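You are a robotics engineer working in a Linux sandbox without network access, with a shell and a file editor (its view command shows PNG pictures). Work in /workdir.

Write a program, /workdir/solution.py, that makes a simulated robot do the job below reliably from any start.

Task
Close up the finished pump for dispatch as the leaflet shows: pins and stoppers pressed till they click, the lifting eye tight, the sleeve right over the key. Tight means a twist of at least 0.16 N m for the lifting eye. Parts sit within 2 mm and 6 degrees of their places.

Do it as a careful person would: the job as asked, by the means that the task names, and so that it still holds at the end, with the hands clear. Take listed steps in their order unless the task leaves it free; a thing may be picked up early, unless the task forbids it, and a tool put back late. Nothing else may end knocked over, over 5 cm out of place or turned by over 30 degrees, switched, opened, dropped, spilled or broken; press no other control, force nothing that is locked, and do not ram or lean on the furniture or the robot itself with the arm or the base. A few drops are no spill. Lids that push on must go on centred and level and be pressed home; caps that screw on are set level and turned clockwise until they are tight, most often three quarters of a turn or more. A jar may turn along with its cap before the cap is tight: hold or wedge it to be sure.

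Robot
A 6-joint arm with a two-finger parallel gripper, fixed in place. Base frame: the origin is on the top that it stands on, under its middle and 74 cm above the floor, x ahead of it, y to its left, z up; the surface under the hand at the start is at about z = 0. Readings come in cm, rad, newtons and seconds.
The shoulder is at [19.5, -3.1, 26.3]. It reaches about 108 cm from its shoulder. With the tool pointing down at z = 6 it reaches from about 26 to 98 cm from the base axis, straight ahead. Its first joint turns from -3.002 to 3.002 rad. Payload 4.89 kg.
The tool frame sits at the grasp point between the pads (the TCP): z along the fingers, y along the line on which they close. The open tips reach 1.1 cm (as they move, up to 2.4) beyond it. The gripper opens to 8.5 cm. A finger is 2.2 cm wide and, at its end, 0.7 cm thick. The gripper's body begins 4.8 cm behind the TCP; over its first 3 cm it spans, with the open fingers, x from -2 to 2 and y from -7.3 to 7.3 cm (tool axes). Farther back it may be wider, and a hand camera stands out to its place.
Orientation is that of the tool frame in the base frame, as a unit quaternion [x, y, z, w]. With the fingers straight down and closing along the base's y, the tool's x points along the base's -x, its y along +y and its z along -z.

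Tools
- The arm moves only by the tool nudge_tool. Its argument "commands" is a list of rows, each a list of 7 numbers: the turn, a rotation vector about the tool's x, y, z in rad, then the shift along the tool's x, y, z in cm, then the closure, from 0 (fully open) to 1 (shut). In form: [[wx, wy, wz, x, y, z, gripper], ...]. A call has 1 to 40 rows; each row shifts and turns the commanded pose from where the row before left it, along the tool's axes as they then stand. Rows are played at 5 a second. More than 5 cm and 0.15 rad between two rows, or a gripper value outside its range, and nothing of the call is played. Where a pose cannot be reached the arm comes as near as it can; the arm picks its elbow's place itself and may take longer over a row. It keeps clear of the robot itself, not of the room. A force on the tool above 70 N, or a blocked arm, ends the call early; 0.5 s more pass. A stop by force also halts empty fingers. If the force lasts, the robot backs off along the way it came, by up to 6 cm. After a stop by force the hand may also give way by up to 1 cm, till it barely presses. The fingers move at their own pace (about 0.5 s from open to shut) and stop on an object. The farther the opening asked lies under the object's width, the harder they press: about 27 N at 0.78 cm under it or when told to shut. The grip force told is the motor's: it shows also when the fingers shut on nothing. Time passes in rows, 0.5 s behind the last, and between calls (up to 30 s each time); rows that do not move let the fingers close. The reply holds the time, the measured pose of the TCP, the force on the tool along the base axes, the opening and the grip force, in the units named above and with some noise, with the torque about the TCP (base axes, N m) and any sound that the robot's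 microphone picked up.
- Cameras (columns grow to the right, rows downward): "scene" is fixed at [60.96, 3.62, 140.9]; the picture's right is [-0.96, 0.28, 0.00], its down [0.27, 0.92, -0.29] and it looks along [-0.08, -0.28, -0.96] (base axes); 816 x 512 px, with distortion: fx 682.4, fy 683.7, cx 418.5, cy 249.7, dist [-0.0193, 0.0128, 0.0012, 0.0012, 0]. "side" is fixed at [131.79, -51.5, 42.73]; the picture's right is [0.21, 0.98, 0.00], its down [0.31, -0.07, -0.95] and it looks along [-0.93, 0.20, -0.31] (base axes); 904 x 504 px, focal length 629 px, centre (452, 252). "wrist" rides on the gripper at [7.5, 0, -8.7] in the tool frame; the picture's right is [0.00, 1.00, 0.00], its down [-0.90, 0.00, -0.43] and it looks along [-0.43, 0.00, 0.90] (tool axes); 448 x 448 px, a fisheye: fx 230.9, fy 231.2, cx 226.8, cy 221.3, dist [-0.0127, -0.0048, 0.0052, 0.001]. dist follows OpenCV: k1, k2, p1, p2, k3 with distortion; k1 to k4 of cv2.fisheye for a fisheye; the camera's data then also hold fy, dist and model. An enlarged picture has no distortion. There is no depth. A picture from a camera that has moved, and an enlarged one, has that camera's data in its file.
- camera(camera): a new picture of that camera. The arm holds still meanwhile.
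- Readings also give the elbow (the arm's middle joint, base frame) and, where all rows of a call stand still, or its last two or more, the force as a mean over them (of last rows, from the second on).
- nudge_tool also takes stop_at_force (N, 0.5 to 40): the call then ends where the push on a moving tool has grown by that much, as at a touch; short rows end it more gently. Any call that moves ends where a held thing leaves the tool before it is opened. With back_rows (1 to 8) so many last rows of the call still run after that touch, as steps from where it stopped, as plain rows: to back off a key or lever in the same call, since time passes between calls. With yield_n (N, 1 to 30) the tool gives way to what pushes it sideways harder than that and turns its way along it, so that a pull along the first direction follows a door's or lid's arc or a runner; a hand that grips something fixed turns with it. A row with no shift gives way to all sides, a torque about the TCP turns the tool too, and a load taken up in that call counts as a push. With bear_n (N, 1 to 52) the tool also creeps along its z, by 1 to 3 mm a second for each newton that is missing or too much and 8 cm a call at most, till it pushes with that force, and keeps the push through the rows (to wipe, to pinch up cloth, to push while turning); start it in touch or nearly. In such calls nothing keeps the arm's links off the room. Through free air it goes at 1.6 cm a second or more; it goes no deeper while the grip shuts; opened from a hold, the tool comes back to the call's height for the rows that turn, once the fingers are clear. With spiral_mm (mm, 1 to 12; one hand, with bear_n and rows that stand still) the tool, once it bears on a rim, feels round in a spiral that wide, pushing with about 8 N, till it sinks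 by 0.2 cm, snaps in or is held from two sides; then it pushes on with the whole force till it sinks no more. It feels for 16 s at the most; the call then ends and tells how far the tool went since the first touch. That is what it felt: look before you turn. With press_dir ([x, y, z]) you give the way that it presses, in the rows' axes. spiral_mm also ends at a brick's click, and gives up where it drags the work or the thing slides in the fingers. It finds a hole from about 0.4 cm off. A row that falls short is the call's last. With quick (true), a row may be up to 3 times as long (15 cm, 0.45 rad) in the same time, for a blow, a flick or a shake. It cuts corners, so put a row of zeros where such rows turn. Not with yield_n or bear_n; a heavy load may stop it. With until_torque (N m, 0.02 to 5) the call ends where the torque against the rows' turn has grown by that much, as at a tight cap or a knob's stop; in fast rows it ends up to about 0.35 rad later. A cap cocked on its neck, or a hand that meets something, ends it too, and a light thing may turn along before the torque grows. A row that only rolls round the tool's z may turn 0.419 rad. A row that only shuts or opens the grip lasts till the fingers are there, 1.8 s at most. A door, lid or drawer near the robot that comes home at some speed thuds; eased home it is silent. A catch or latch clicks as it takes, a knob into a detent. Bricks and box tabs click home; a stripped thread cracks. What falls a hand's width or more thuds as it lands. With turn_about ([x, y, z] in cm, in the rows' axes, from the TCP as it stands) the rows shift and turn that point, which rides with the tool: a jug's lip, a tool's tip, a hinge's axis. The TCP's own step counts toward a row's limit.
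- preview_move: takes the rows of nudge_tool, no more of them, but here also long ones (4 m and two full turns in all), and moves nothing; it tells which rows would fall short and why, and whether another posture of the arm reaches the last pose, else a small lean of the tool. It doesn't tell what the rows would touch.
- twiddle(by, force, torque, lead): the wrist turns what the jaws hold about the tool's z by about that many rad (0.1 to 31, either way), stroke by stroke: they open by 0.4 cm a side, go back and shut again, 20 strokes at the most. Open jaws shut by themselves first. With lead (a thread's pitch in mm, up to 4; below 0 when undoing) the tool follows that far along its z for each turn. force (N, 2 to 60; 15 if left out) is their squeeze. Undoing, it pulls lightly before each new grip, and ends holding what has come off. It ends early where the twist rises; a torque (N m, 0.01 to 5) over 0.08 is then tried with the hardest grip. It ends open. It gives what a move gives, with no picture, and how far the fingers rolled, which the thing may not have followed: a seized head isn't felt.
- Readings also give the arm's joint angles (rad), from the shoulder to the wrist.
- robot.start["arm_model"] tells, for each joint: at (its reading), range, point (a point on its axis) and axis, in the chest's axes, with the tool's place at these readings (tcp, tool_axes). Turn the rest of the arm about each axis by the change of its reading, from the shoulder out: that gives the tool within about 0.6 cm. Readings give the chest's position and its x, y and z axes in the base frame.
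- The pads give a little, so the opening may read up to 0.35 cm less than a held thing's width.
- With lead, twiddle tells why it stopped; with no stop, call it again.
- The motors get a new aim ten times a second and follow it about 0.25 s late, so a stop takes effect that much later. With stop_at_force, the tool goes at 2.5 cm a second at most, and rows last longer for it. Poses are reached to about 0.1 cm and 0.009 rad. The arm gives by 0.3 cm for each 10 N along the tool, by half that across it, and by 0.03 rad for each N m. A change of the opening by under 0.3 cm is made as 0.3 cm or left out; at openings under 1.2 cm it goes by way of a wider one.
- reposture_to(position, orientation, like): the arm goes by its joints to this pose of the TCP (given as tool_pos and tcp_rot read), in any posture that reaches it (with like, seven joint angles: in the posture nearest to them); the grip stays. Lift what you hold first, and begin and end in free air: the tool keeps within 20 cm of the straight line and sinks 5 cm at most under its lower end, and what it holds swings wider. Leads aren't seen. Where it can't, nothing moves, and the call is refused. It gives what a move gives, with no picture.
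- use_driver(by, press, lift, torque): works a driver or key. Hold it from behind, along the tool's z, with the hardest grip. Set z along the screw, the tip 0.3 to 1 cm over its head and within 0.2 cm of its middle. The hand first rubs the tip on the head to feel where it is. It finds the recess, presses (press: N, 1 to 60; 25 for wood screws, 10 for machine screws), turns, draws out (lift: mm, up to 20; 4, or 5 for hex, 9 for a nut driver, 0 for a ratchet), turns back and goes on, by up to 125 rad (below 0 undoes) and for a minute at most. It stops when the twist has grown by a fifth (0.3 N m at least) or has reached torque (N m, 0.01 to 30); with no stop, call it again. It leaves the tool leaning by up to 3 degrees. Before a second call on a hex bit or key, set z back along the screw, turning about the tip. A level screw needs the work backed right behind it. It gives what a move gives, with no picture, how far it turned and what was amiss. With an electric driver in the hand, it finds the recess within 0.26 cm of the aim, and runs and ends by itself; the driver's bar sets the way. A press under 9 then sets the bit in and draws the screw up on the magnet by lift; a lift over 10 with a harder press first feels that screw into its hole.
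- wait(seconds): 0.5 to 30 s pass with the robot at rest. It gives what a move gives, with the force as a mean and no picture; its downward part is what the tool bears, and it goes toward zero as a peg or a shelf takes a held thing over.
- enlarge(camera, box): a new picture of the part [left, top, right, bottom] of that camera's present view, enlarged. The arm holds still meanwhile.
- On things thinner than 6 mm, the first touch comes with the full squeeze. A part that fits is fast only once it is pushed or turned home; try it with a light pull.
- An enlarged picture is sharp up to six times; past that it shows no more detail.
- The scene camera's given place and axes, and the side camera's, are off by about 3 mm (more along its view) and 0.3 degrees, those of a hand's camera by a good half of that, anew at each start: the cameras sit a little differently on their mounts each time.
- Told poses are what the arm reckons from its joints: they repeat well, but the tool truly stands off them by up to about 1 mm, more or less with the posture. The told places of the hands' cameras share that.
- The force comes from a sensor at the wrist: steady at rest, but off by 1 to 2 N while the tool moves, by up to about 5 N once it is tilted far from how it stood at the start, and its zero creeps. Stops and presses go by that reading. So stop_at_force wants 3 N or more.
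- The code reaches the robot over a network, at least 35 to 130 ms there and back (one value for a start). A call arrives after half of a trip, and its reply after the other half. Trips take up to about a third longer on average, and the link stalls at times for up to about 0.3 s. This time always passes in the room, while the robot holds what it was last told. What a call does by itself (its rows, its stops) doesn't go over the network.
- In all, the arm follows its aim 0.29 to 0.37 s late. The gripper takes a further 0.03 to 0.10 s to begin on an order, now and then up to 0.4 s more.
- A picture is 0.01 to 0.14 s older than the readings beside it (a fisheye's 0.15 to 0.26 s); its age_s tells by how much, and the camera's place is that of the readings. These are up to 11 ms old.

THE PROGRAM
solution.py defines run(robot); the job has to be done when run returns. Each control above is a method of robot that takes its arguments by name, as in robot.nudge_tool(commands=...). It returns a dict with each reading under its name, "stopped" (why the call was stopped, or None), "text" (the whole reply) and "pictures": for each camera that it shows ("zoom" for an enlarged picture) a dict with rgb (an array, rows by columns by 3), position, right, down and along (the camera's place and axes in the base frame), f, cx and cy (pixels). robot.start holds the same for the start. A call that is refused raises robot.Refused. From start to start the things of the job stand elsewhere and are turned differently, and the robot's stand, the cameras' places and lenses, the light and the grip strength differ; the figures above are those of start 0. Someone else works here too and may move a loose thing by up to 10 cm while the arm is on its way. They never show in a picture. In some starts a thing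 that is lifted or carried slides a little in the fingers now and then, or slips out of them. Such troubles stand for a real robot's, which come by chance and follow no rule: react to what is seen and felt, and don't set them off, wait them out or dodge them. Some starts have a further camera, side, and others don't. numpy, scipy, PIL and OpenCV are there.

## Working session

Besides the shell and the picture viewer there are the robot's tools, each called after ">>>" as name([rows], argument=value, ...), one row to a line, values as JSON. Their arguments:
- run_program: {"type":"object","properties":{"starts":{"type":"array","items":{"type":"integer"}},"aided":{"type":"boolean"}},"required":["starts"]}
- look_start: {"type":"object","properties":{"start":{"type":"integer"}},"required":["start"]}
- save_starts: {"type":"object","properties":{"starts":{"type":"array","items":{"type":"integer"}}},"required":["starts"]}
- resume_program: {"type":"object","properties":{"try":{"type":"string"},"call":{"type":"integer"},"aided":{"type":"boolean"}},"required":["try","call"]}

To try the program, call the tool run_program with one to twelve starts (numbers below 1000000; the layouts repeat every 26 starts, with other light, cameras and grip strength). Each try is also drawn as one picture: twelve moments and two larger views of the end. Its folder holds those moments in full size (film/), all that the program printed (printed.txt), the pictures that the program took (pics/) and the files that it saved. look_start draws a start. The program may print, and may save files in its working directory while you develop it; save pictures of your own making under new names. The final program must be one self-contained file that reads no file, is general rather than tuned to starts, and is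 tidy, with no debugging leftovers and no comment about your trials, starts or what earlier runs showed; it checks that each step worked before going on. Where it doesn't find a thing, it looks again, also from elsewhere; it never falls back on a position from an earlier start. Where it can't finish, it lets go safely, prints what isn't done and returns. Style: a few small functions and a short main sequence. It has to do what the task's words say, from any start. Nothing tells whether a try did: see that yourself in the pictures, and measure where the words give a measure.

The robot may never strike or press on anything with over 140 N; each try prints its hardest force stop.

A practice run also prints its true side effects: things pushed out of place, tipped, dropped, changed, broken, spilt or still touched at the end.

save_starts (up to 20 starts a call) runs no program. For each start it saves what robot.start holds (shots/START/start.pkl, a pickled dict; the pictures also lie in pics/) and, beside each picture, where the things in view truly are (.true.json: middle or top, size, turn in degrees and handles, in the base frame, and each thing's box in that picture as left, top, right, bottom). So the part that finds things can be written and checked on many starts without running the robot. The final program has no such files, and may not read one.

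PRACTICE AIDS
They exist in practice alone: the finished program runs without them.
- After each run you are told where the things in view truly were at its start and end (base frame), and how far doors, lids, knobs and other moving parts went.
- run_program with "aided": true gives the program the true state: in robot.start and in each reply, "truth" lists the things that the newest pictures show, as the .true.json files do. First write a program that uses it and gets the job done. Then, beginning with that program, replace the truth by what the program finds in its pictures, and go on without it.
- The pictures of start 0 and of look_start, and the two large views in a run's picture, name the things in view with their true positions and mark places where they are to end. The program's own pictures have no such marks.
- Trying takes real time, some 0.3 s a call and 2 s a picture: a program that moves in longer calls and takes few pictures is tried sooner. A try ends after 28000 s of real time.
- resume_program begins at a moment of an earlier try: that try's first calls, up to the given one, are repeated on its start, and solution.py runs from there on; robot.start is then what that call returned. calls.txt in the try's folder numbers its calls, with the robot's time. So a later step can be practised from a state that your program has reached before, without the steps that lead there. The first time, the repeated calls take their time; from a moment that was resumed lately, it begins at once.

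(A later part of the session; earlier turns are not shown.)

```bash
cd /workdir && cat src/e_arm.py src/f_parts.py src/g_plan.py
```

```text
# ---------------------------------------------------------------- working the robot

GIVE = 0.03                       # how far the arm gives for each newton


class Arm:
    """The robot's controls, with its last readings and the corrections for its cameras."""

    def __init__(self, robot):
        self.robot, self.closure, self.clicked = robot, 0.0, False
        self.held = self.hold = None                  # a part in the tool's frame, and how it is held
        self.mount_error, self.scene_error = pose(), pose()
        self.note(robot.start)
        self.aim = self.pose                          # the commanded pose

    def note(self, reply):
        self.pose = pose(reply['tool_pos'], Rotation.from_quat(reply['tcp_rot']).as_rotvec())
        self.force, self.torque = np.array(reply.get('mean force', reply['ft_force'])), np.array(reply['torque'])  #DEV
        self.opening, self.squeeze = reply['gripper_width'], reply['gripper_force']
        self.stopped, self.text = reply.get('stopped'), reply.get('text', '')
        self.clicked |= 'snap' in self.text or 'click' in self.text
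        for line in self.text.split('\n'):  #DEV
            if line.startswith('heard') and 'snap' not in line or 'left the tool' in line: note('HEARD', line[:90])  #DEV

    def is_holding(self):
        if self.held is None:
            return False
        if not self.hold.soft:
            return abs(self.opening - self.hold.width) < 0.22 + 0.06 * self.hold.width
        for _ in range(3):                            # a ring's push is faint, and may be missed once
            if self.squeeze > 0.35:
                return True
            self.send([np.zeros(6)])
        return False

    def send(self, rows, **options):
        commands = [[*map(float, row), self.closure] for row in rows]
        self.note(self.robot.nudge_tool(commands=commands, **options))

    def play(self, tools, step=4.6, **options):
        """Goes through these poses; returns whether it got through them all."""
        rows, here = [], frame(self.aim[:3, 0], self.aim[:3, 2], self.pose[:3, 3])
        for tool in tools:
            turn, shift = turn_between(here, tool), tool[:3, 3] - here[:3, 3]
            count = max(1, math.ceil(max(norm(turn) / 0.145, norm(shift) / step)))
            rows += [[*turn / count, *shift @ (here @ pose(turn=turn * i / count))[:3, :3] / count]
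                     for i in range(count)]
            self.aim = here = tool
        for first in range(0, len(rows), 39):
            self.send([*rows[first:first + 39], np.zeros(6)], **options)
            if self.stopped or 'out of reach' in self.text:
                self.aim = self.pose
                return False
        return True

    def move(self, *tools):
        if not self.play(tools):
            raise Setback(f'the arm was stopped: {self.stopped or "out of reach"}')

    def settle(self, tool):
        """Goes to this pose, and corrects once if it is missed."""
        self.move(tool)
        if norm(tool[:3, 3] - self.pose[:3, 3]) > 0.04:
            self.move(tool)

    def travel(self, goal, things):
        self.move(*route(self.pose, goal, hand_balls(self.opening, self.held), things))

    def feel(self, goal, force, step=0.1):
        """Goes straight on until the push has grown by force; returns how far it is from the goal."""
        way = unit(goal[:3, 3] - self.pose[:3, 3])
        self.play([goal], step, stop_at_force=force)
        return (goal[:3, 3] - self.pose[:3, 3]) @ way

    def bear(self, way, force, rows, **options):
        """Keeps pushing in this direction for so many rows."""
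        press_dir = [*map(float, way @ self.pose[:3, :3])]
        self.send(np.zeros((rows, 6)), bear_n=force, press_dir=press_dir, **options)
        self.aim = self.pose

    def grip(self, opening):
        self.closure = float(np.clip(1 - opening / 8.5, 0, 1))
        self.send([np.zeros(6)])

    def enlarge(self, camera, middle, half_height):
        size = np.array(self.robot.start['pictures'][camera]['rgb'].shape[1::-1])
        half = size / 2 * np.clip(2 * half_height / size[1], 1 / 6, 1)
        middle = np.clip(middle, half, size - half)
        box = [*map(float, middle - half), *map(float, middle + half)]
        shot = self.robot.enlarge(camera=camera, box=box)['pictures']['zoom']
        return shot, frame(shot['right'], shot['along'], shot['position'])

    def scene_picture(self, place=np.zeros(3), reach=1000):
        """A picture from the scene camera of what lies within reach of place."""
        lens = self.robot.start['pictures']['scene']
        whole = Picture(lens, self.scene_error @ frame(lens['right'], lens['along'], lens['position']))
        shot, told = self.enlarge('scene', whole.project(place), reach * whole.pixels_per_cm(place))
        return Picture(shot, self.scene_error @ told)

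    def hand_picture(self, place, reach):
        """A picture from the hand's camera of what lies within reach of place."""
        lens = self.robot.start['pictures']['wrist']
        way = apply(inv(self.pose @ HAND_CAMERA), place[None])[0]
        middle = (lens['cx'], lens['cy']) + lens['f'] * unit(way[:2]) * math.acos(unit(way)[2])
        shot, told = self.enlarge('wrist', middle, lens['f'] * min(0.8, math.atan(reach / norm(way))))
        return Picture(shot, told @ self.mount_error, [fingers(self.pose, self.opening)])


# ---------------------------------------------------------------- how the parts lie and are handled

@dataclass(eq=False)
class Hold:
    """A way to take a part: the point between the pads and the lines along which they may close."""
    height: float                 # of that point, on the part's z
    axes: list
    width: float
    bite: float                   # how far the pads reach down past that point
    soft: bool = False
    risk: float = 0.0             # a cost for taking it so
    firm: bool = True             # false if it only serves to bring the part within better reach
    under: bool = False           # true if the fingers come from the part's underside

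    @property
    def wide(self):
        return self.width + (0.5 if self.soft else 0.9)

    @property
    def shut(self):
        return 0.7 * self.width if self.soft else self.width - 0.8

    @property
    def gripped(self):
        """The opening while the part is held."""
        return self.shut if self.soft else self.width


@dataclass
class Kind:
    cue: callable                 # what gives it away in a picture
    sure: float                   # the least match that counts as a sighting
    rests: list                   # turns in which it can lie on the bench, the handiest first
    fold: int = 1                 # how often it looks the same in a turn about its z
    holds: list = ()
    perches: list = ()            # (holder, place) where it may stand ready
    entry: float = 0.0            # how deep it goes into its seat
    caught: float = 0.0           # within this distance from home it has passed the seat's rim
    rim: float = 0.0              # how high the seat's surroundings stand
    short: tuple = (0, 0)         # how far from home it may be let go: least, most
    push: float = 0.0             # the force with which the fingers set it in
    leans: list = ()              # turns in which it may be let go, to tip over into a handier rest
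    tip: float = 180              # degrees by which it can be tipped before its looks repeat


ROUND = 24
UPRIGHT, LYING, UPTURNED = 0 * Y, PI / 2 * Y, PI * Y
ALL_ROUND = list(spins(ROUND)[:, :3, 1])


def slanted(axes, degrees):
    """These axes, raised and lowered toward the part's z."""
    angle = math.radians(degrees)
    return [math.cos(angle) * axis + side * math.sin(angle) * Z for axis in axes for side in (-1, 1)]


def seal_kind(width, perch):
    holds = [Hold(0.25, ALL_ROUND, width, bite, soft=True, risk=risk) for bite, risk in ((0.55, 0), (0.15, 8))]
    return Kind(DARK, 0.7, [UPRIGHT], ROUND, holds, [('rest', (perch, 0, 1.4))],
                entry=0.5, caught=0.5, rim=0.5, short=(0.5, 1.15), tip=90)


def cover_kind(spigot, lean):
    holds = [Hold(1.4, ALL_ROUND, 2, 0.65), Hold(-0.4, [Y, -Y], spigot, 0.3, firm=False, under=True)]
    return Kind(RED, 0.65, [UPRIGHT, math.radians(lean) * Y, UPTURNED], 2, holds,
                entry=0.8, caught=0.3, push=8, leans=[PI / 3 * Y])


KINDS = {
    'rack': Kind(blue_islet, 0.62, [UPRIGHT], tip=0),
    'rest': Kind(blue_islet, 0.45, [UPRIGHT], tip=0),
    'large cover': cover_kind(3.4, 139.4),
    'small cover': cover_kind(2, 128.3),
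    'sleeve': Kind(ORANGE, 0.55, [LYING, UPRIGHT], 8,
                   [Hold(3.15, ALL_ROUND[::3], 5, 1), Hold(3.15, [Z, -Z], 6.3, 0.5, firm=False)],
                   entry=5.9, caught=0.5, push=8),
    'stopper': Kind(YELLOW, 0.55, [UPRIGHT, LYING, UPTURNED], ROUND, [Hold(0.8, ALL_ROUND, 1.96, 0.55)],
                    entry=0.8, caught=0.62, short=(0, 0.45), push=10, leans=[2 * PI / 3 * Y]),
    'large seal': seal_kind(4.8, -5.2),
    'small seal': seal_kind(3.4, 1.2),
    'key': Kind(DARK, 0.55, [UPRIGHT, PI / 2 * X], 2, [Hold(0.7, [Y, -Y], 1, 0.2), Hold(0.7, [X, -X], 4, 0.3)],
                [('rest', (6.2, 0, 1.4))], entry=0.45, caught=0.2, rim=0.4, short=(0, 0.1), push=10,
                leans=[PI / 6 * X], tip=90),
    'eye': Kind(shiny, 0.42, [math.radians(102) * Y], 2,
                [Hold(3.3, [X, -X], 0.88, 1), Hold(2.2, [Y, -Y], 3.8, 0.6),
                 Hold(2.2, slanted([Y, -Y], 25), 3.8, 0.6, firm=False),
                 Hold(1.4, [Z, -Z, *slanted([Y, -Y], 70)], 5.3, 0.6, risk=3, firm=False)],
                [('rack', (5.7, 0, 2.2))], entry=1.3, caught=1.15, short=(0.8, 1)),
    'pin': Kind(PALE, 0.5, [LYING], ROUND,
                [Hold(0.65, ALL_ROUND, 1.4, 0.5), Hold(0.9, ALL_ROUND, 1.4, 0.5, risk=1),
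                 Hold(0.6, slanted(ALL_ROUND, 22), 1.6, 0.5, risk=1, firm=False),
                 Hold(-0.2, [Z, -Z, *slanted(ALL_ROUND, 70)], 2.85, 0.5, firm=False)],
                [('rack', (*hole, 2.1)) for hole in RACK_HOLES], entry=1.6, caught=0.95, short=(0, 0.85), push=10),
}


def resting(name, turn):
    """The pose of a part that lies on the bench, turned so, with its middle over the origin."""
    shape, turned = SHAPES[name], pose(turn=turn)
    middle = apply(turned, shape.centre[None])[0]
    return pose((-middle[0], -middle[1], -apply(turned, shape.corners)[:, 2].min())) @ turned


def ways_to_lie(name, turns):
    return [resting(name, turn) @ spin for turn in turns for spin in spins(KINDS[name].fold if turn.any() else 1)]


def attitudes(name, tip):
    """Poses about a thing's middle, tipped by this angle, in ways that are some 15 degrees apart."""
    return [swing @ pose(turn=tip * Y) @ spin @ pose(-SHAPES[name].centre)
            for swing in spins(max(1, round(ROUND * math.sin(tip))))
            for spin in spins(ROUND)[:ROUND // KINDS[name].fold]]


def settled(part):
    """The part as it comes to lie when it is let go on the bench, tipping as little as it can."""
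    lies = spins(72)[:, None] @ np.array(ways_to_lie(part.name, KINDS[part.name].rests))
    lies = lies.reshape(-1, 4, 4)
    return part.at(pose(part.centre * (1, 1, 0)) @ lies[norm((lies - part.pose)[:, :3, :3], axis=(1, 2)).argmin()])


@dataclass(eq=False)
class Seat:
    """Where a part belongs, in the pump's frame, and in how many turns about z it fits there."""
    name: str
    pose: np.ndarray
    fold: int


SEATS = [
    Seat('large seal', pose((LARGE_PORT, 0, TOP - 0.5)), ROUND),
    Seat('small seal', pose((SMALL_PORT, 0, TOP - 0.5)), ROUND),
    Seat('large cover', pose((LARGE_PORT, 0, TOP)), 2),
    Seat('small cover', pose((SMALL_PORT, 0, TOP)), 2),
    *(Seat('pin', pose((*hole, TOP + 0.5)), ROUND) for hole in PIN_HOLES),
    *(Seat('stopper', pose((*hole, TOP - 0.1)), ROUND) for hole in STOPPER_HOLES),
    Seat('eye', pose((BOSS, 0, TOP)), ROUND),
    Seat('key', pose((KEYWAY, 0, 7.3)), 2),
    Seat('sleeve', pose((-9.95, 0, 6.2), -PI / 2 * Y), 8),
]


# ---------------------------------------------------------------- choosing grasps

TILTS = np.radians([0, 15, -15, 30, -30, 38, -38, 45, -45, 53, -53, 60, -60])
LEVEL = 0.22                      # how far from level the fingers may close
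LOOKOUT = 2.0                     # how far before its seat a part is looked at


@dataclass
class Plan:
    """How to take a part, and the pose to bring it to."""
    hold: Hold
    grip: np.ndarray              # the tool in the part's frame
    goal: np.ndarray
    cost: float
    seated: bool                  # false if the part is only laid down for a better grasp


def grasps(part, holds):
    """Every (hold, tool pose) that closes level on the part, with the pads just deep enough."""
    for hold, tilt in itertools.product(holds, TILTS):
        ground = part.pose @ pose(turn=UPTURNED) if hold.under else pose()
        lie = inv(ground) @ part.pose
        point = apply(lie, hold.height * Z[None])[0]
        sin, cos = math.sin(abs(tilt)), math.cos(tilt)
        behind = hold.bite * sin / cos
        before = min(hold.bite * cos / max(sin, 1e-6), 2.2 / cos - behind)
        slopes = abs(np.array(hold.axes) @ part.pose[2, :3])
        for axis in np.array(hold.axes)[slopes < min(LEVEL, slopes.min() + 0.05)]:
            across = unit(lie[:3, :3] @ axis * (1, 1, 0))
            ahead = math.copysign(1, tilt) * np.cross(across, Z)
            z = sin * ahead - cos * Z
            tip = point - hold.bite * Z - (before - behind) / 2 * ahead + 1.1 * (cos * ahead + sin * Z)
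            yield hold, ground @ frame(np.cross(across, z), z, tip - tip_reach(hold.width) * z)


def is_on_pump(part):
    return part.centre[2] > 5


def way_out(part):
    """The shift that takes a part clear of where it lies."""
    on_shaft = part.name == 'sleeve' and is_on_pump(part)
    return pose(part.pose[:3, 2] * (KINDS[part.name].entry + LOOKOUT) if on_shaft else 3.5 * Z)


def hover(tools, share=1.0):
    """Tool poses drawn back and up from a part, without bringing a finger nearer to it."""
    back = share * (3 * tools[..., 2, :3] * (1, 0, 1) - 4 * Z)
    result = tools.copy()
    result[..., :3, 3] = apply(tools, back[..., None, :])[..., 0, :]
    return result


def pad_corners(tool, width):
    return apply(tool, np.array([(x, 0, tip_reach(width)) for x in (-1.1, 1.1)]))


def shortfall(name, hold, grip):
    """How far from home the part stands when the pads come down to its seat's rim."""
    kind = KINDS[name]
    return max(kind.short[0], kind.rim + 0.1 - pad_corners(grip, hold.gripped)[:, 2].min())


def sight_cost(tools, place, things):
    """A cost for each tool pose whose camera can't see the place."""
    eyes = (tools @ HAND_CAMERA)[:, None, :3, 3]
    rays = place + unit(eyes - place) * np.arange(3, 20, 0.8)[:, None]
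    return 3.0 * (distances(things, rays, 1).min(1) < 0.9)


def visit_cost(tools, hold, place, things, more=()):
    """The cost of coming to each tool pose with the fingers open, and of leaving it."""
    hand = hand_balls(hold.wide)
    cost = crowding(tools, hand, things) + 0.8 * np.arccos(-tools[:, 2, 2].clip(-1, 1)) ** 2
    for station in (hover(tools), hover(tools, 0.3), raised(tools, 3), *more):
        open_ = np.isfinite(cost)
        cost[open_] += 0.2 * crowding(station[open_], hand, things)
    return cost + sight_cost(hover(tools), place, things)


def ranked_grasps(part, holds, things, shunned=()):
    """The grasps that can be taken as (cost, hold, grip), the cheapest first."""
    ranked = []
    for hold, group in itertools.groupby(grasps(part, holds), lambda grasp: grasp[0]):
        tools = np.array([tool for _, tool in group])
        costs = visit_cost(tools, hold, part.centre, things, [way_out(part) @ tools]) + hold.risk
        hand = hand_balls(hold.wide)
        costs[(distances([part], apply(tools, hand[:, :3]), 5) < hand[:, 3] - 0.05).any(1)] = np.inf
        if hold.soft:
            costs += 3 * crowding(raised(tools, 0.1), hand_balls(hold.shut), things)
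        for bad, turn in itertools.product(shunned, spins(2)):
            costs += 6 * np.exp(-norm(tools - bad @ turn, axis=(1, 2)) / 0.7)
        ranked += [(cost, hold, inv(part.pose) @ tool) for cost, tool in zip(costs, tools) if cost < np.inf]
    return sorted(ranked, key=lambda grasp: grasp[0])


def best_way_in(name, hold, grip, goals, things):
    """Of the part's alike poses in its seat, the cheapest for this grip: (cost, pose)."""
    kind, short = KINDS[name], shortfall(name, hold, grip)
    if short > kind.short[1] + 1e-6:
        return np.inf, None
    ends, midway, before = (goals @ pose(out * Z) @ grip
                            for out in (short, kind.entry / 2 + 1, kind.entry + LOOKOUT))
    costs = visit_cost(ends, hold, goals[0, :3, 3], things, [midway, before]) + 0.5 * short
    return costs.min(), goals[costs.argmin()]


def direct_plan(part, goals, things, shunned=()):
    """The cheapest way to carry the part straight into its seat, if there is one."""
    best, holds = None, [hold for hold in KINDS[part.name].holds if hold.firm]
    for cost, hold, grip in ranked_grasps(part, holds, things, shunned)[:40]:
        if best and cost >= best.cost - 0.3:
            break
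        more, goal = best_way_in(part.name, hold, grip, goals, things)
        if cost + more < (best.cost if best else np.inf):
            best = Plan(hold, grip, goal, cost + more, True)
    return best


def ways_down(lies, hold, grip, spots, things):
    """Ways to lay a held part on the bench in one of these lies, as (cost, pose), the cheapest first."""
    lies = [lie for lie in lies if abs((lie @ grip)[2, 1]) < LEVEL and (lie @ grip)[2, 2] < -0.45]
    ways = []
    for spot, lie in itertools.product(spots, lies):
        drop = max(0, 0.1 - pad_corners(lie @ grip, hold.gripped)[:, 2].min())
        if drop < 0.7:
            goals = pose(spot) @ spins(12) @ lie
            ways += zip(visit_cost(raised(goals @ grip, drop), hold, spot + Z, things) + 2 * drop, goals)
    return sorted((way for way in ways if way[0] < np.inf), key=lambda way: way[0])


def detour_plan(part, goals, things, spots, shunned=()):
    """A way to lay the part down so that it can go to its seat from there, or at least lies better."""
    kind, makeshift = KINDS[part.name], None
    ranked = ranked_grasps(part, kind.holds, things, shunned)
    for turn in sorted([*kind.rests, *kind.leans], key=lambda turn: norm(turn - kind.rests[0])):
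        lies = ways_to_lie(part.name, [turn])
        options = ((cost, hold, grip, ways_down(lies, hold, grip, spots, things)) for cost, hold, grip in ranked)
        for cost, hold, grip, ways in itertools.islice((option for option in options if option[3]), 12):
            outcomes = [(3 + cost + more, lie, settled(part.at(lie))) for more, lie in ways[:24:2]]
            plans = [Plan(hold, grip, lie, price + onward.cost, False) for price, lie, laid in outcomes
                     if (onward := direct_plan(laid, goals, things))]
            if plans:
                return min(plans, key=lambda plan: plan.cost)
            if makeshift is None:
                price, lie, _ = max(outcomes, key=lambda outcome: len(ranked_grasps(outcome[2], kind.holds, things)))
                makeshift = Plan(hold, grip, lie, 30 + price, False)
    return makeshift
```

```bash
cd /workdir && cat src/h_find.py
```

```text
# ---------------------------------------------------------------- finding things

WANTED = ['rest', 'rack', *(seat.name for seat in SEATS)]
WORK_AREA = 55                    # how far from the pump things are looked for


@dataclass
class Bench:
    """What is known to stand on the bench."""
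    pump: Thing
    fixed: list = field(default_factory=list)
    loose: list = field(default_factory=list)
    fitted: list = field(default_factory=list)        # parts in their seats, in the pump's frame
    ground: list = field(default_factory=list)        # places where the bench has borne something
    hints: list = field(default_factory=list)         # (match, thing) that the scene camera left in doubt
    mistakes: list = field(default_factory=list)      # places where the scene camera is not to be trusted

    def assembly(self):
        return [self.pump, *(part.at(self.pump.pose @ part.pose) for part in self.fitted)]

    def things(self, but=None):
        return [STAND, *self.assembly(), *self.fixed, *(t for t in self.loose if t is not but)]

    def lacks(self, name):
        return sum(thing.name == name for thing in self.loose + self.fitted) < WANTED.count(name)

    def is_free(self, place):
        """Whether a part at this place is neither one already known, nor a seat's look-alike."""
        parts = [thing for thing in self.loose if KINDS[thing.name].holds]
        return (all(norm(part.centre - place) > min(2.5, 0.7 * part.shape.radius) for part in parts)
                and all(norm(self.part_at(seat).centre - place) > 0.7 for seat in SEATS))

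    def part_at(self, seat):
        """The seat's part, as it would sit there."""
        return Thing(seat.name, SHAPES[seat.name], self.pump.pose @ seat.pose)

    def perched(self, name):
        """Parts of this name, as they would stand on their holders."""
        return [Thing(name, SHAPES[name], holder.pose @ pose(place))
                for holder in self.loose for on, place in KINDS[name].perches if holder.name == on]

    def add(self, thing):
        self.loose.append(thing)
        if not is_on_pump(thing):
            self.ground.append(thing.centre[:2])


def bearing(place):
    return math.atan2(place[1] - SHOULDER[1], place[0] - SHOULDER[0])


def stand_by(arm, angle, things):
    """Takes the hand high up, toward this bearing."""
    arm.travel(links(np.array([[np.clip(angle, -1.8, 1.8), 0, 1.5, 1.5, PI / 2, 0]]))[0][0], things)


def find_pump(arm):
    shape, ahead = SHAPES['pump'], bearing(arm.pose[:3, 3])
    for swing in (0, 1, -1):
        if swing:
            stand_by(arm, ahead + swing, [STAND])
        picture = arm.scene_picture()
        for spot in spots(picture, shape, detailed, TOP)[:25]:
            guesses = [Thing('pump', shape, pose(spot * (1, 1, 0)) @ spin) for spin in spins(90)]
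            score, pump = best_of(guesses, picture, 9)
            if score > 0.45:
                return pump
    raise Setback('the pump is not in sight')


def viewpoints(place, back, things, tilts=(0, 0.4, -0.4, 0.8)):
    """Tool poses that point at the place from so far back, and the cost of each."""
    tools = np.array([pose(place) @ spins(12) @ pose(turn=(PI + tilt) * Y) @ pose(-back * Z) for tilt in tilts])
    tools = tools.reshape(-1, 4, 4)
    costs = crowding(tools, hand_balls(8.5), things) + crowding(raised(tools, -3), hand_balls(8.5), things)
    return tools, costs + sight_cost(tools, place, things) + 2 + 2 * tools[:, 2, 2]


def go_and_look(arm, place, back, things, tilts=(0, 0.4, -0.4, 0.8), earlier=()):
    """Points the hand at the place, from another side than in the earlier pictures, if it can."""
    tools, costs = viewpoints(place, back, things, tilts)
    costs += 0.03 * norm(tools - arm.pose, axis=(1, 2))
    for picture in earlier:
        apart = unit((tools @ HAND_CAMERA)[:, :3, 3] - place) - unit(picture.eye - place)
        costs += 3 * np.exp(-(norm(apart, axis=1) / 0.5) ** 2)
    for best in np.argsort(costs)[:min(3, np.isfinite(costs).sum())]:
        with suppress(Setback):
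            arm.travel(tools[best], things)
            return True
    return False


def reconcile(rough, sightings):
    """The pump's pose, and the camera's error on its mount, that explain these (picture, pump) best."""
    slack = np.array([1, 1, 0.05, 0.001, 0.001, 0.03, 0.2, 0.2, 0.2, 0.004, 0.004, 0.004])
    points = np.array([(x, y, TOP) for x in range(-8, 16, 2) for y in (-4, 0, 4)])

    def poses(amounts):
        shift, turn, camera_shift, camera_turn = np.split(amounts * slack, 4)
        return rough.pose @ pose(shift, turn), pose(camera_shift, camera_turn)

    def misses(amounts):
        (pump_pose, mount), rows = poses(amounts), [amounts]
        for picture, pump in sightings:
            seen = apply(pump.pose, points)
            drawn = apply(picture.pose @ inv(picture.pose @ mount) @ pump_pose, points)
            miss = (picture.project(drawn) - picture.project(seen))[picture.shows(seen)]
            rows.append(miss.ravel() / picture.pixels_per_cm(seen.mean(0)) / (0.02 * len(miss) ** 0.5))
        return np.concatenate(rows)

    return poses(least_squares(misses, np.zeros(12)).x)


def calibrate(arm, bench):
    """Looks at the pump from several sides, which tells its pose and how both cameras sit."""
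    pictures, sightings, rough, arm.mount_error = [], [], bench.pump, pose()
    for x, back, tilts in ((2, 20, [0]), (SMALL_PORT, 9, [0]), (LARGE_PORT, 9, [0]), (SMALL_PORT, 10, [0.5, -0.5]),
                           (LARGE_PORT, 10, [0.5, -0.5]), (BOSS, 8, [0])):
        place = apply(rough.pose, np.array([(x, 0, TOP)]))[0]
        if go_and_look(arm, place, back, bench.things(), tilts, pictures):
            pictures.append(arm.hand_picture(place, 0.45 * back + 4))
            pump = best_of([rough], pictures[-1], 2.5)[1]
            score, pump = refined(pump, pictures[-1], pose(place), [0.3, 0.3, 0.3, 0.005, 0.005, 0.02], 0.4)
            sightings += [(pictures[-1], pump)] if score > 0.4 else []
    if len(sightings) < 3:
        raise Setback('the pump is not where the scene camera shows it')
    pump_pose, arm.mount_error = reconcile(rough, sightings)
    bench.pump, arm.scene_error = rough.at(pump_pose), pump_pose @ inv(rough.pose) @ arm.scene_error


def find_leaflet(pump, picture):
    """The leaflet, which stands alongside the pump: (match, thing)."""
    guesses = [Thing('leaflet', SHAPES['leaflet'], pump.pose @ side @ pose((x, y, 0), turn * Z))
               for side in spins(2) for x in (-12, -4, 4, 12) for y in (18, 26, 34, 42)
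               for turn in np.linspace(-0.48, 0.48, 17)]
    return best_of(guesses, picture, 5.5)


def find_bins(bench, picture):
    """Boxes round the tall blue things."""
    ticks = np.arange(-90, 90)
    cells = np.stack(np.meshgrid(ticks, ticks, [0]), -1)[:, :, 0]
    ground = apply(bench.pump.pose, cells)
    tall = np.min([cv2.remap(blue_areas(picture), picture.project(ground + z * Z).astype(np.float32), None,
                             cv2.INTER_NEAREST, borderMode=cv2.BORDER_REPLICATE) for z in (1, 12)], 0)
    tall *= picture.shows(ground + Z) & (distances([bench.pump, *bench.loose], ground + Z, 4) > 3)
    for x, y, wide, deep, area in cv2.connectedComponentsWithStats(tall)[2][1:]:
        if area > 50:
            shape = Shape(1, plain=[Block(wide / 2 + 1, deep / 2 + 1, 1, 0, 14)])
            yield Thing('bin', shape, bench.pump.pose @ pose(cells[y, x] + (wide / 2, deep / 2, 0)))


def turned(thing, angle):
    return thing.at(pose(thing.centre, angle * Z) @ pose(-thing.centre) @ thing.pose)


def turned_about(thing):
    """The thing, turned on the spot in each way that looks different."""
    fold = KINDS[thing.name].fold if abs(thing.pose[2, 2]) > 0.99 else 1
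    count = 2 * math.ceil(thing.shape.radius / thing.shape.grain)
    return [turned(thing, 2 * PI * i / count) for i in range(1 if fold == ROUND else count // fold)]


def sightings(name, picture, bench):
    """Where things of this name seem to be, as (match, thing): on their holders, then on the bench."""
    kind, shape, known = KINDS[name], SHAPES[name], bench.things()
    yield [best_of(turned_about(thing), picture, 0.4, known) for thing in bench.perched(name)]
    places = spots(picture, shape, kind.cue, 1)
    places = places[~picture.hidden(places * (1, 1, 0.2), known)]
    lying = [Thing(name, shape, pose(place * (1, 1, 0)) @ resting(name, kind.rests[0])) for place in places
             if norm(place - bench.pump.centre) < WORK_AREA and bench.is_free(place)]
    yield [best_of(turned_about(thing), picture, 0.7 * shape.radius, known) for thing in lying]


def refit(rough, picture, screens):
    """The thing, slid and turned any way round on its support to fit the picture: (match, thing)."""
    thing = best_of(turned_about(rough), picture, min(2, rough.shape.radius), screens)[1]
    return surest(best_of([way], picture, 0, screens) for way in (thing, turned(thing, PI)))


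def confirm(rough, arm, bench):
    """Adds the thing to the bench if a closer picture bears it out; returns whether it did."""
    known, sure = bench.things(), KINDS[rough.name].sure
    score, thing = refit(rough, arm.scene_picture(rough.centre, rough.shape.radius + 1.5), known)
    points = apply(thing.pose, thing.shape.skin)
    stands_clear = distances(known, points[points[:, 2] < 0.4], 1).min(initial=1) > 0.5       # no mere corner
    is_trusted = stands_clear and all(norm(thing.centre - place) > 1 for place in bench.mistakes)
    note('confirm', thing.name, score, thing.centre, is_trusted, thing=thing)  #DEV
    if score > sure and is_trusted and bench.is_free(thing.centre):
        bench.add(thing)
    elif score > 0.5 * sure:
        bench.hints.append((score - 0.2 * (not is_trusted), thing))
    return thing in bench.loose


def scene_views(arm, bench):
    """Ever more of the scene camera's pictures of the bench, as (picture, place)."""
    places = apply(bench.pump.pose, np.array(sorted(grid(WORK_AREA, 24), key=lambda p: abs(p) @ (1, 3, 0))))
    for side in (1.3, -1.3):
        stand_by(arm, bearing(bench.pump.centre) + side, bench.things())
        yield arm.scene_picture(), places[0]
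        for holder in [thing for thing in bench.loose if not KINDS[thing.name].holds]:
            yield arm.scene_picture(holder.centre, holder.shape.radius + 1), holder.centre
        for place in places:
            yield arm.scene_picture(place, 20), place


def scan(arm, bench):
    """Finds the things that are lacking, if they lie in their usual way and in the scene camera's sight."""
    views = scene_views(arm, bench)
    while any(map(bench.lacks, KINDS)) and (view := next(views, None)):
        picture, place = view
        for name in KINDS:
            sharp = SHAPES[name].grain * picture.pixels_per_cm(place) > 0.6
            batches = sightings(name, picture, bench)
            while sharp and bench.lacks(name) and (batch := next(batches, None)) is not None:
                for rough in distinct(fit for fit in batch if fit[0] > 0.65 * KINDS[name].sure):
                    if bench.lacks(name) and bench.is_free(rough.centre):
                        confirm(rough, arm, bench)


def two_views(arm, place, radius, things):
    """Close pictures of what is within radius of the place, from two sides."""
    pictures = []
    for _ in range(2):
        go_and_look(arm, place, 6 + radius, things, earlier=pictures)
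        pictures.append(arm.hand_picture(place, radius + 2.5))
    return pictures


def unsupported(thing, others):
    """By how much the thing would be sunk in the bench, or float over all that could bear it."""
    points = apply(thing.pose, thing.shape.corners)
    lowest = points[:, 2].min()
    return max(0, -lowest - 0.2, min(lowest, distances(others, points, 2).min()) - 0.3)


def fit_freely(name, place, pictures, known):
    """The thing near the place in these two pictures, tipped in any way: (match, thing)."""
    shape, fits = SHAPES[name], []
    blur, slack = shape.radius / 14, [0.3, 0.3, 0.3, 0.15, 0.15, 0.15]
    offsets = grid(shape.radius, 2 * blur)
    depths = np.outer(np.arange(-2, 3, blur), unit(pictures[0].eye - place))

    def rough(way):
        first, thing = placed(Thing(name, shape, pose(place) @ way), pictures[0], offsets, blur)
        second, thing = placed(thing, pictures[1], depths, blur)
        return first + second, thing

    for tip in np.radians(np.arange(0, KINDS[name].tip + 1, 15)):
        for _, thing in sorted(map(rough, attitudes(name, tip)), key=lambda fit: -fit[0])[:5]:
            for reach in (3 * blur, blur):
                score, thing = agreed(thing, pictures, slack, reach, known)
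            fits.append((score - unsupported(thing, known), thing))
    note('rank', np.argmax([f[0] for f in fits]))  #DEV
    return surest(fits)


def fit_anyhow(name, place, pictures, bench):
    """The thing near the place, on its holder or on the bench unless it is plainly tipped: (match, thing)."""
    known = bench.things()
    score, tipped = fit_freely(name, place, pictures, known)
    plain = [thing for thing in bench.perched(name) if norm(thing.centre - tipped.centre) < 1]
    plain += [tipped.at(pose(tipped.centre * (1, 1, 0)) @ resting(name, turn)) for turn in KINDS[name].rests]
    fits = [agreed(refit(thing, picture, known)[1], pictures, [0.3, 0.3, 0.05, 0, 0, 0.15], 0.3, known)
            for thing in plain for picture in pictures]
    note('free', score, tipped.centre, 'plain', np.array([f[0] for f in fits]))  #DEV
    return surest([(score - 0.1, tipped), *fits])


def inspect(arm, bench, guesses):
    """Looks closely at these guesses in turn, and adds the lacking things that are really there."""
    for guess in guesses:
        if bench.lacks(guess.name) and bench.is_free(guess.centre):
            pictures = two_views(arm, guess.centre, 1.5 * guess.shape.radius, bench.things())
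            score, thing = fit_anyhow(guess.name, guess.centre, pictures, bench)
            for back, p in ((2, pictures[0]), (0, pictures[1])): note('locate', guess.name, score, thing.centre, thing.pose[:3, 2], thing=thing, lead=guess.centre, camera=p.pose, back=back, screens=p.screens[0].pose, w=arm.opening)  #DEV
            if score > KINDS[guess.name].sure and bench.is_free(thing.centre):
                bench.add(thing)


def locate(arm, bench, name, place):
    """Looks down with the hand's camera for a lacking thing that lies within some 12 cm of the place."""
    kind, shape, known = KINDS[name], SHAPES[name], bench.things()
    if not bench.lacks(name) or not go_and_look(arm, place, 18, known, (0, 0.4, 0.8)):
        return
    picture = arm.hand_picture(place, 12)
    ends = picture.place_of(picture.project(spots(picture, shape, kind.cue, place[2])), 0)
    hits = [first_hit(picture.eye, end, known) for end in ends]
    guesses = [Thing(name, shape, pose(hit) @ resting(name, kind.rests[0])) for hit in hits]
    guesses += [thing for thing in bench.perched(name) if picture.shows(thing.centre)]
    fits = [best_of(turned_about(guess), picture, shape.radius) for guess in guesses]
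    fits = [(score - 0.02 * norm(thing.centre - place), thing) for score, thing in fits
            if score > 0.2 and bench.is_free(thing.centre)]
    note('leads', name, place, len(guesses), [(round(s, 2), *t.centre.round()) for s, t in sorted(fits, key=lambda f: -f[0])[:1]], wide=picture.pose, bench=vars(bench))  #DEV
    inspect(arm, bench, distinct(fits)[:3])


def hunt(arm, bench, near):
    """Looks with the hand's camera for what is lacking: where there are hints, then from near outward."""
    hints, bench.hints = [hint for hint in bench.hints if bench.lacks(hint[1].name)], []
    inspect(arm, bench, distinct(hint for hint in hints if bench.is_free(hint[1].centre))[:8])
    places = apply(bench.pump.pose, grid(WORK_AREA, 17))
    for place, name in itertools.product(sorted(places, key=lambda place: norm(place - near)), KINDS):
        locate(arm, bench, name, place)


def review(arm, bench, name, place):
    """Keeps what still lies as it did, and looks for the rest: first for this part, near this place."""
    stand_by(arm, bearing(bench.pump.centre) + 1.3, bench.things())
    earlier, bench.loose = bench.loose, []
    inspect(arm, bench, [thing for thing in earlier if not confirm(thing, arm, bench)])
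    locate(arm, bench, name, place)
    scan(arm, bench)
    hunt(arm, bench, place)


def find_mouth(arm, bench, sleeve):
    """Looks at one end of the sleeve, to make sure which is the open one."""
    tools, costs = viewpoints(sleeve.centre, 10, bench.things())
    facing = unit((tools @ HAND_CAMERA)[:, :3, 3] - sleeve.centre) @ sleeve.pose[:3, 2]
    best = np.argmin(costs - 8 * abs(facing).clip(0, 0.7))
    if costs[best] == np.inf:
        return
    arm.travel(tools[best], bench.things())
    picture, others = arm.hand_picture(sleeve.centre, 5.5), bench.things(but=sleeve)
    end_for_end = pose(2 * sleeve.shape.centre, PI * Y)
    open_toward = sleeve.at(sleeve.pose @ end_for_end) if facing[best] > 0 else sleeve
    score, open_toward = best_of([open_toward], picture, 0.6, others)
    note('mouth', score, match(Thing('mouth', MOUTH, open_toward.pose), picture, others), facing[best], thing=open_toward, tool=arm.pose, w=arm.opening)  #DEV
    if score < 0.8 * KINDS['sleeve'].sure:
        raise Setback('the sleeve is not where it was')
    is_open = match(Thing('mouth', MOUTH, open_toward.pose), picture, others) > 0.6
    sleeve.pose = open_toward.pose if is_open else open_toward.pose @ end_for_end


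def take_stock(arm):
    """Learns where everything stands."""
    bench = Bench(find_pump(arm))
    sighted = []
    for side in (1.3, -1.3):
        stand_by(arm, bearing(bench.pump.centre) + side, bench.things())
        picture = arm.scene_picture()
        sighted.append((*find_leaflet(bench.pump, picture), picture))
        if sighted[-1][0] > 0.4:
            break
    score, leaflet, picture = surest(sighted)
    note('leaflet', score, leaflet.pose[:3, 3], thing=leaflet)  #DEV
    bench.fixed = [leaflet]
    calibrate(arm, bench)
    leaflet.pose = arm.scene_error @ leaflet.pose
    note('pump', bench.pump.pose[:3, 3], arm.mount_error[:3, 3], pump=bench.pump, mount=arm.mount_error, scene=arm.scene_error)  #DEV
    scan(arm, bench)
    bench.fixed += find_bins(bench, picture)
    hunt(arm, bench, bench.pump.centre)
    return bench
```

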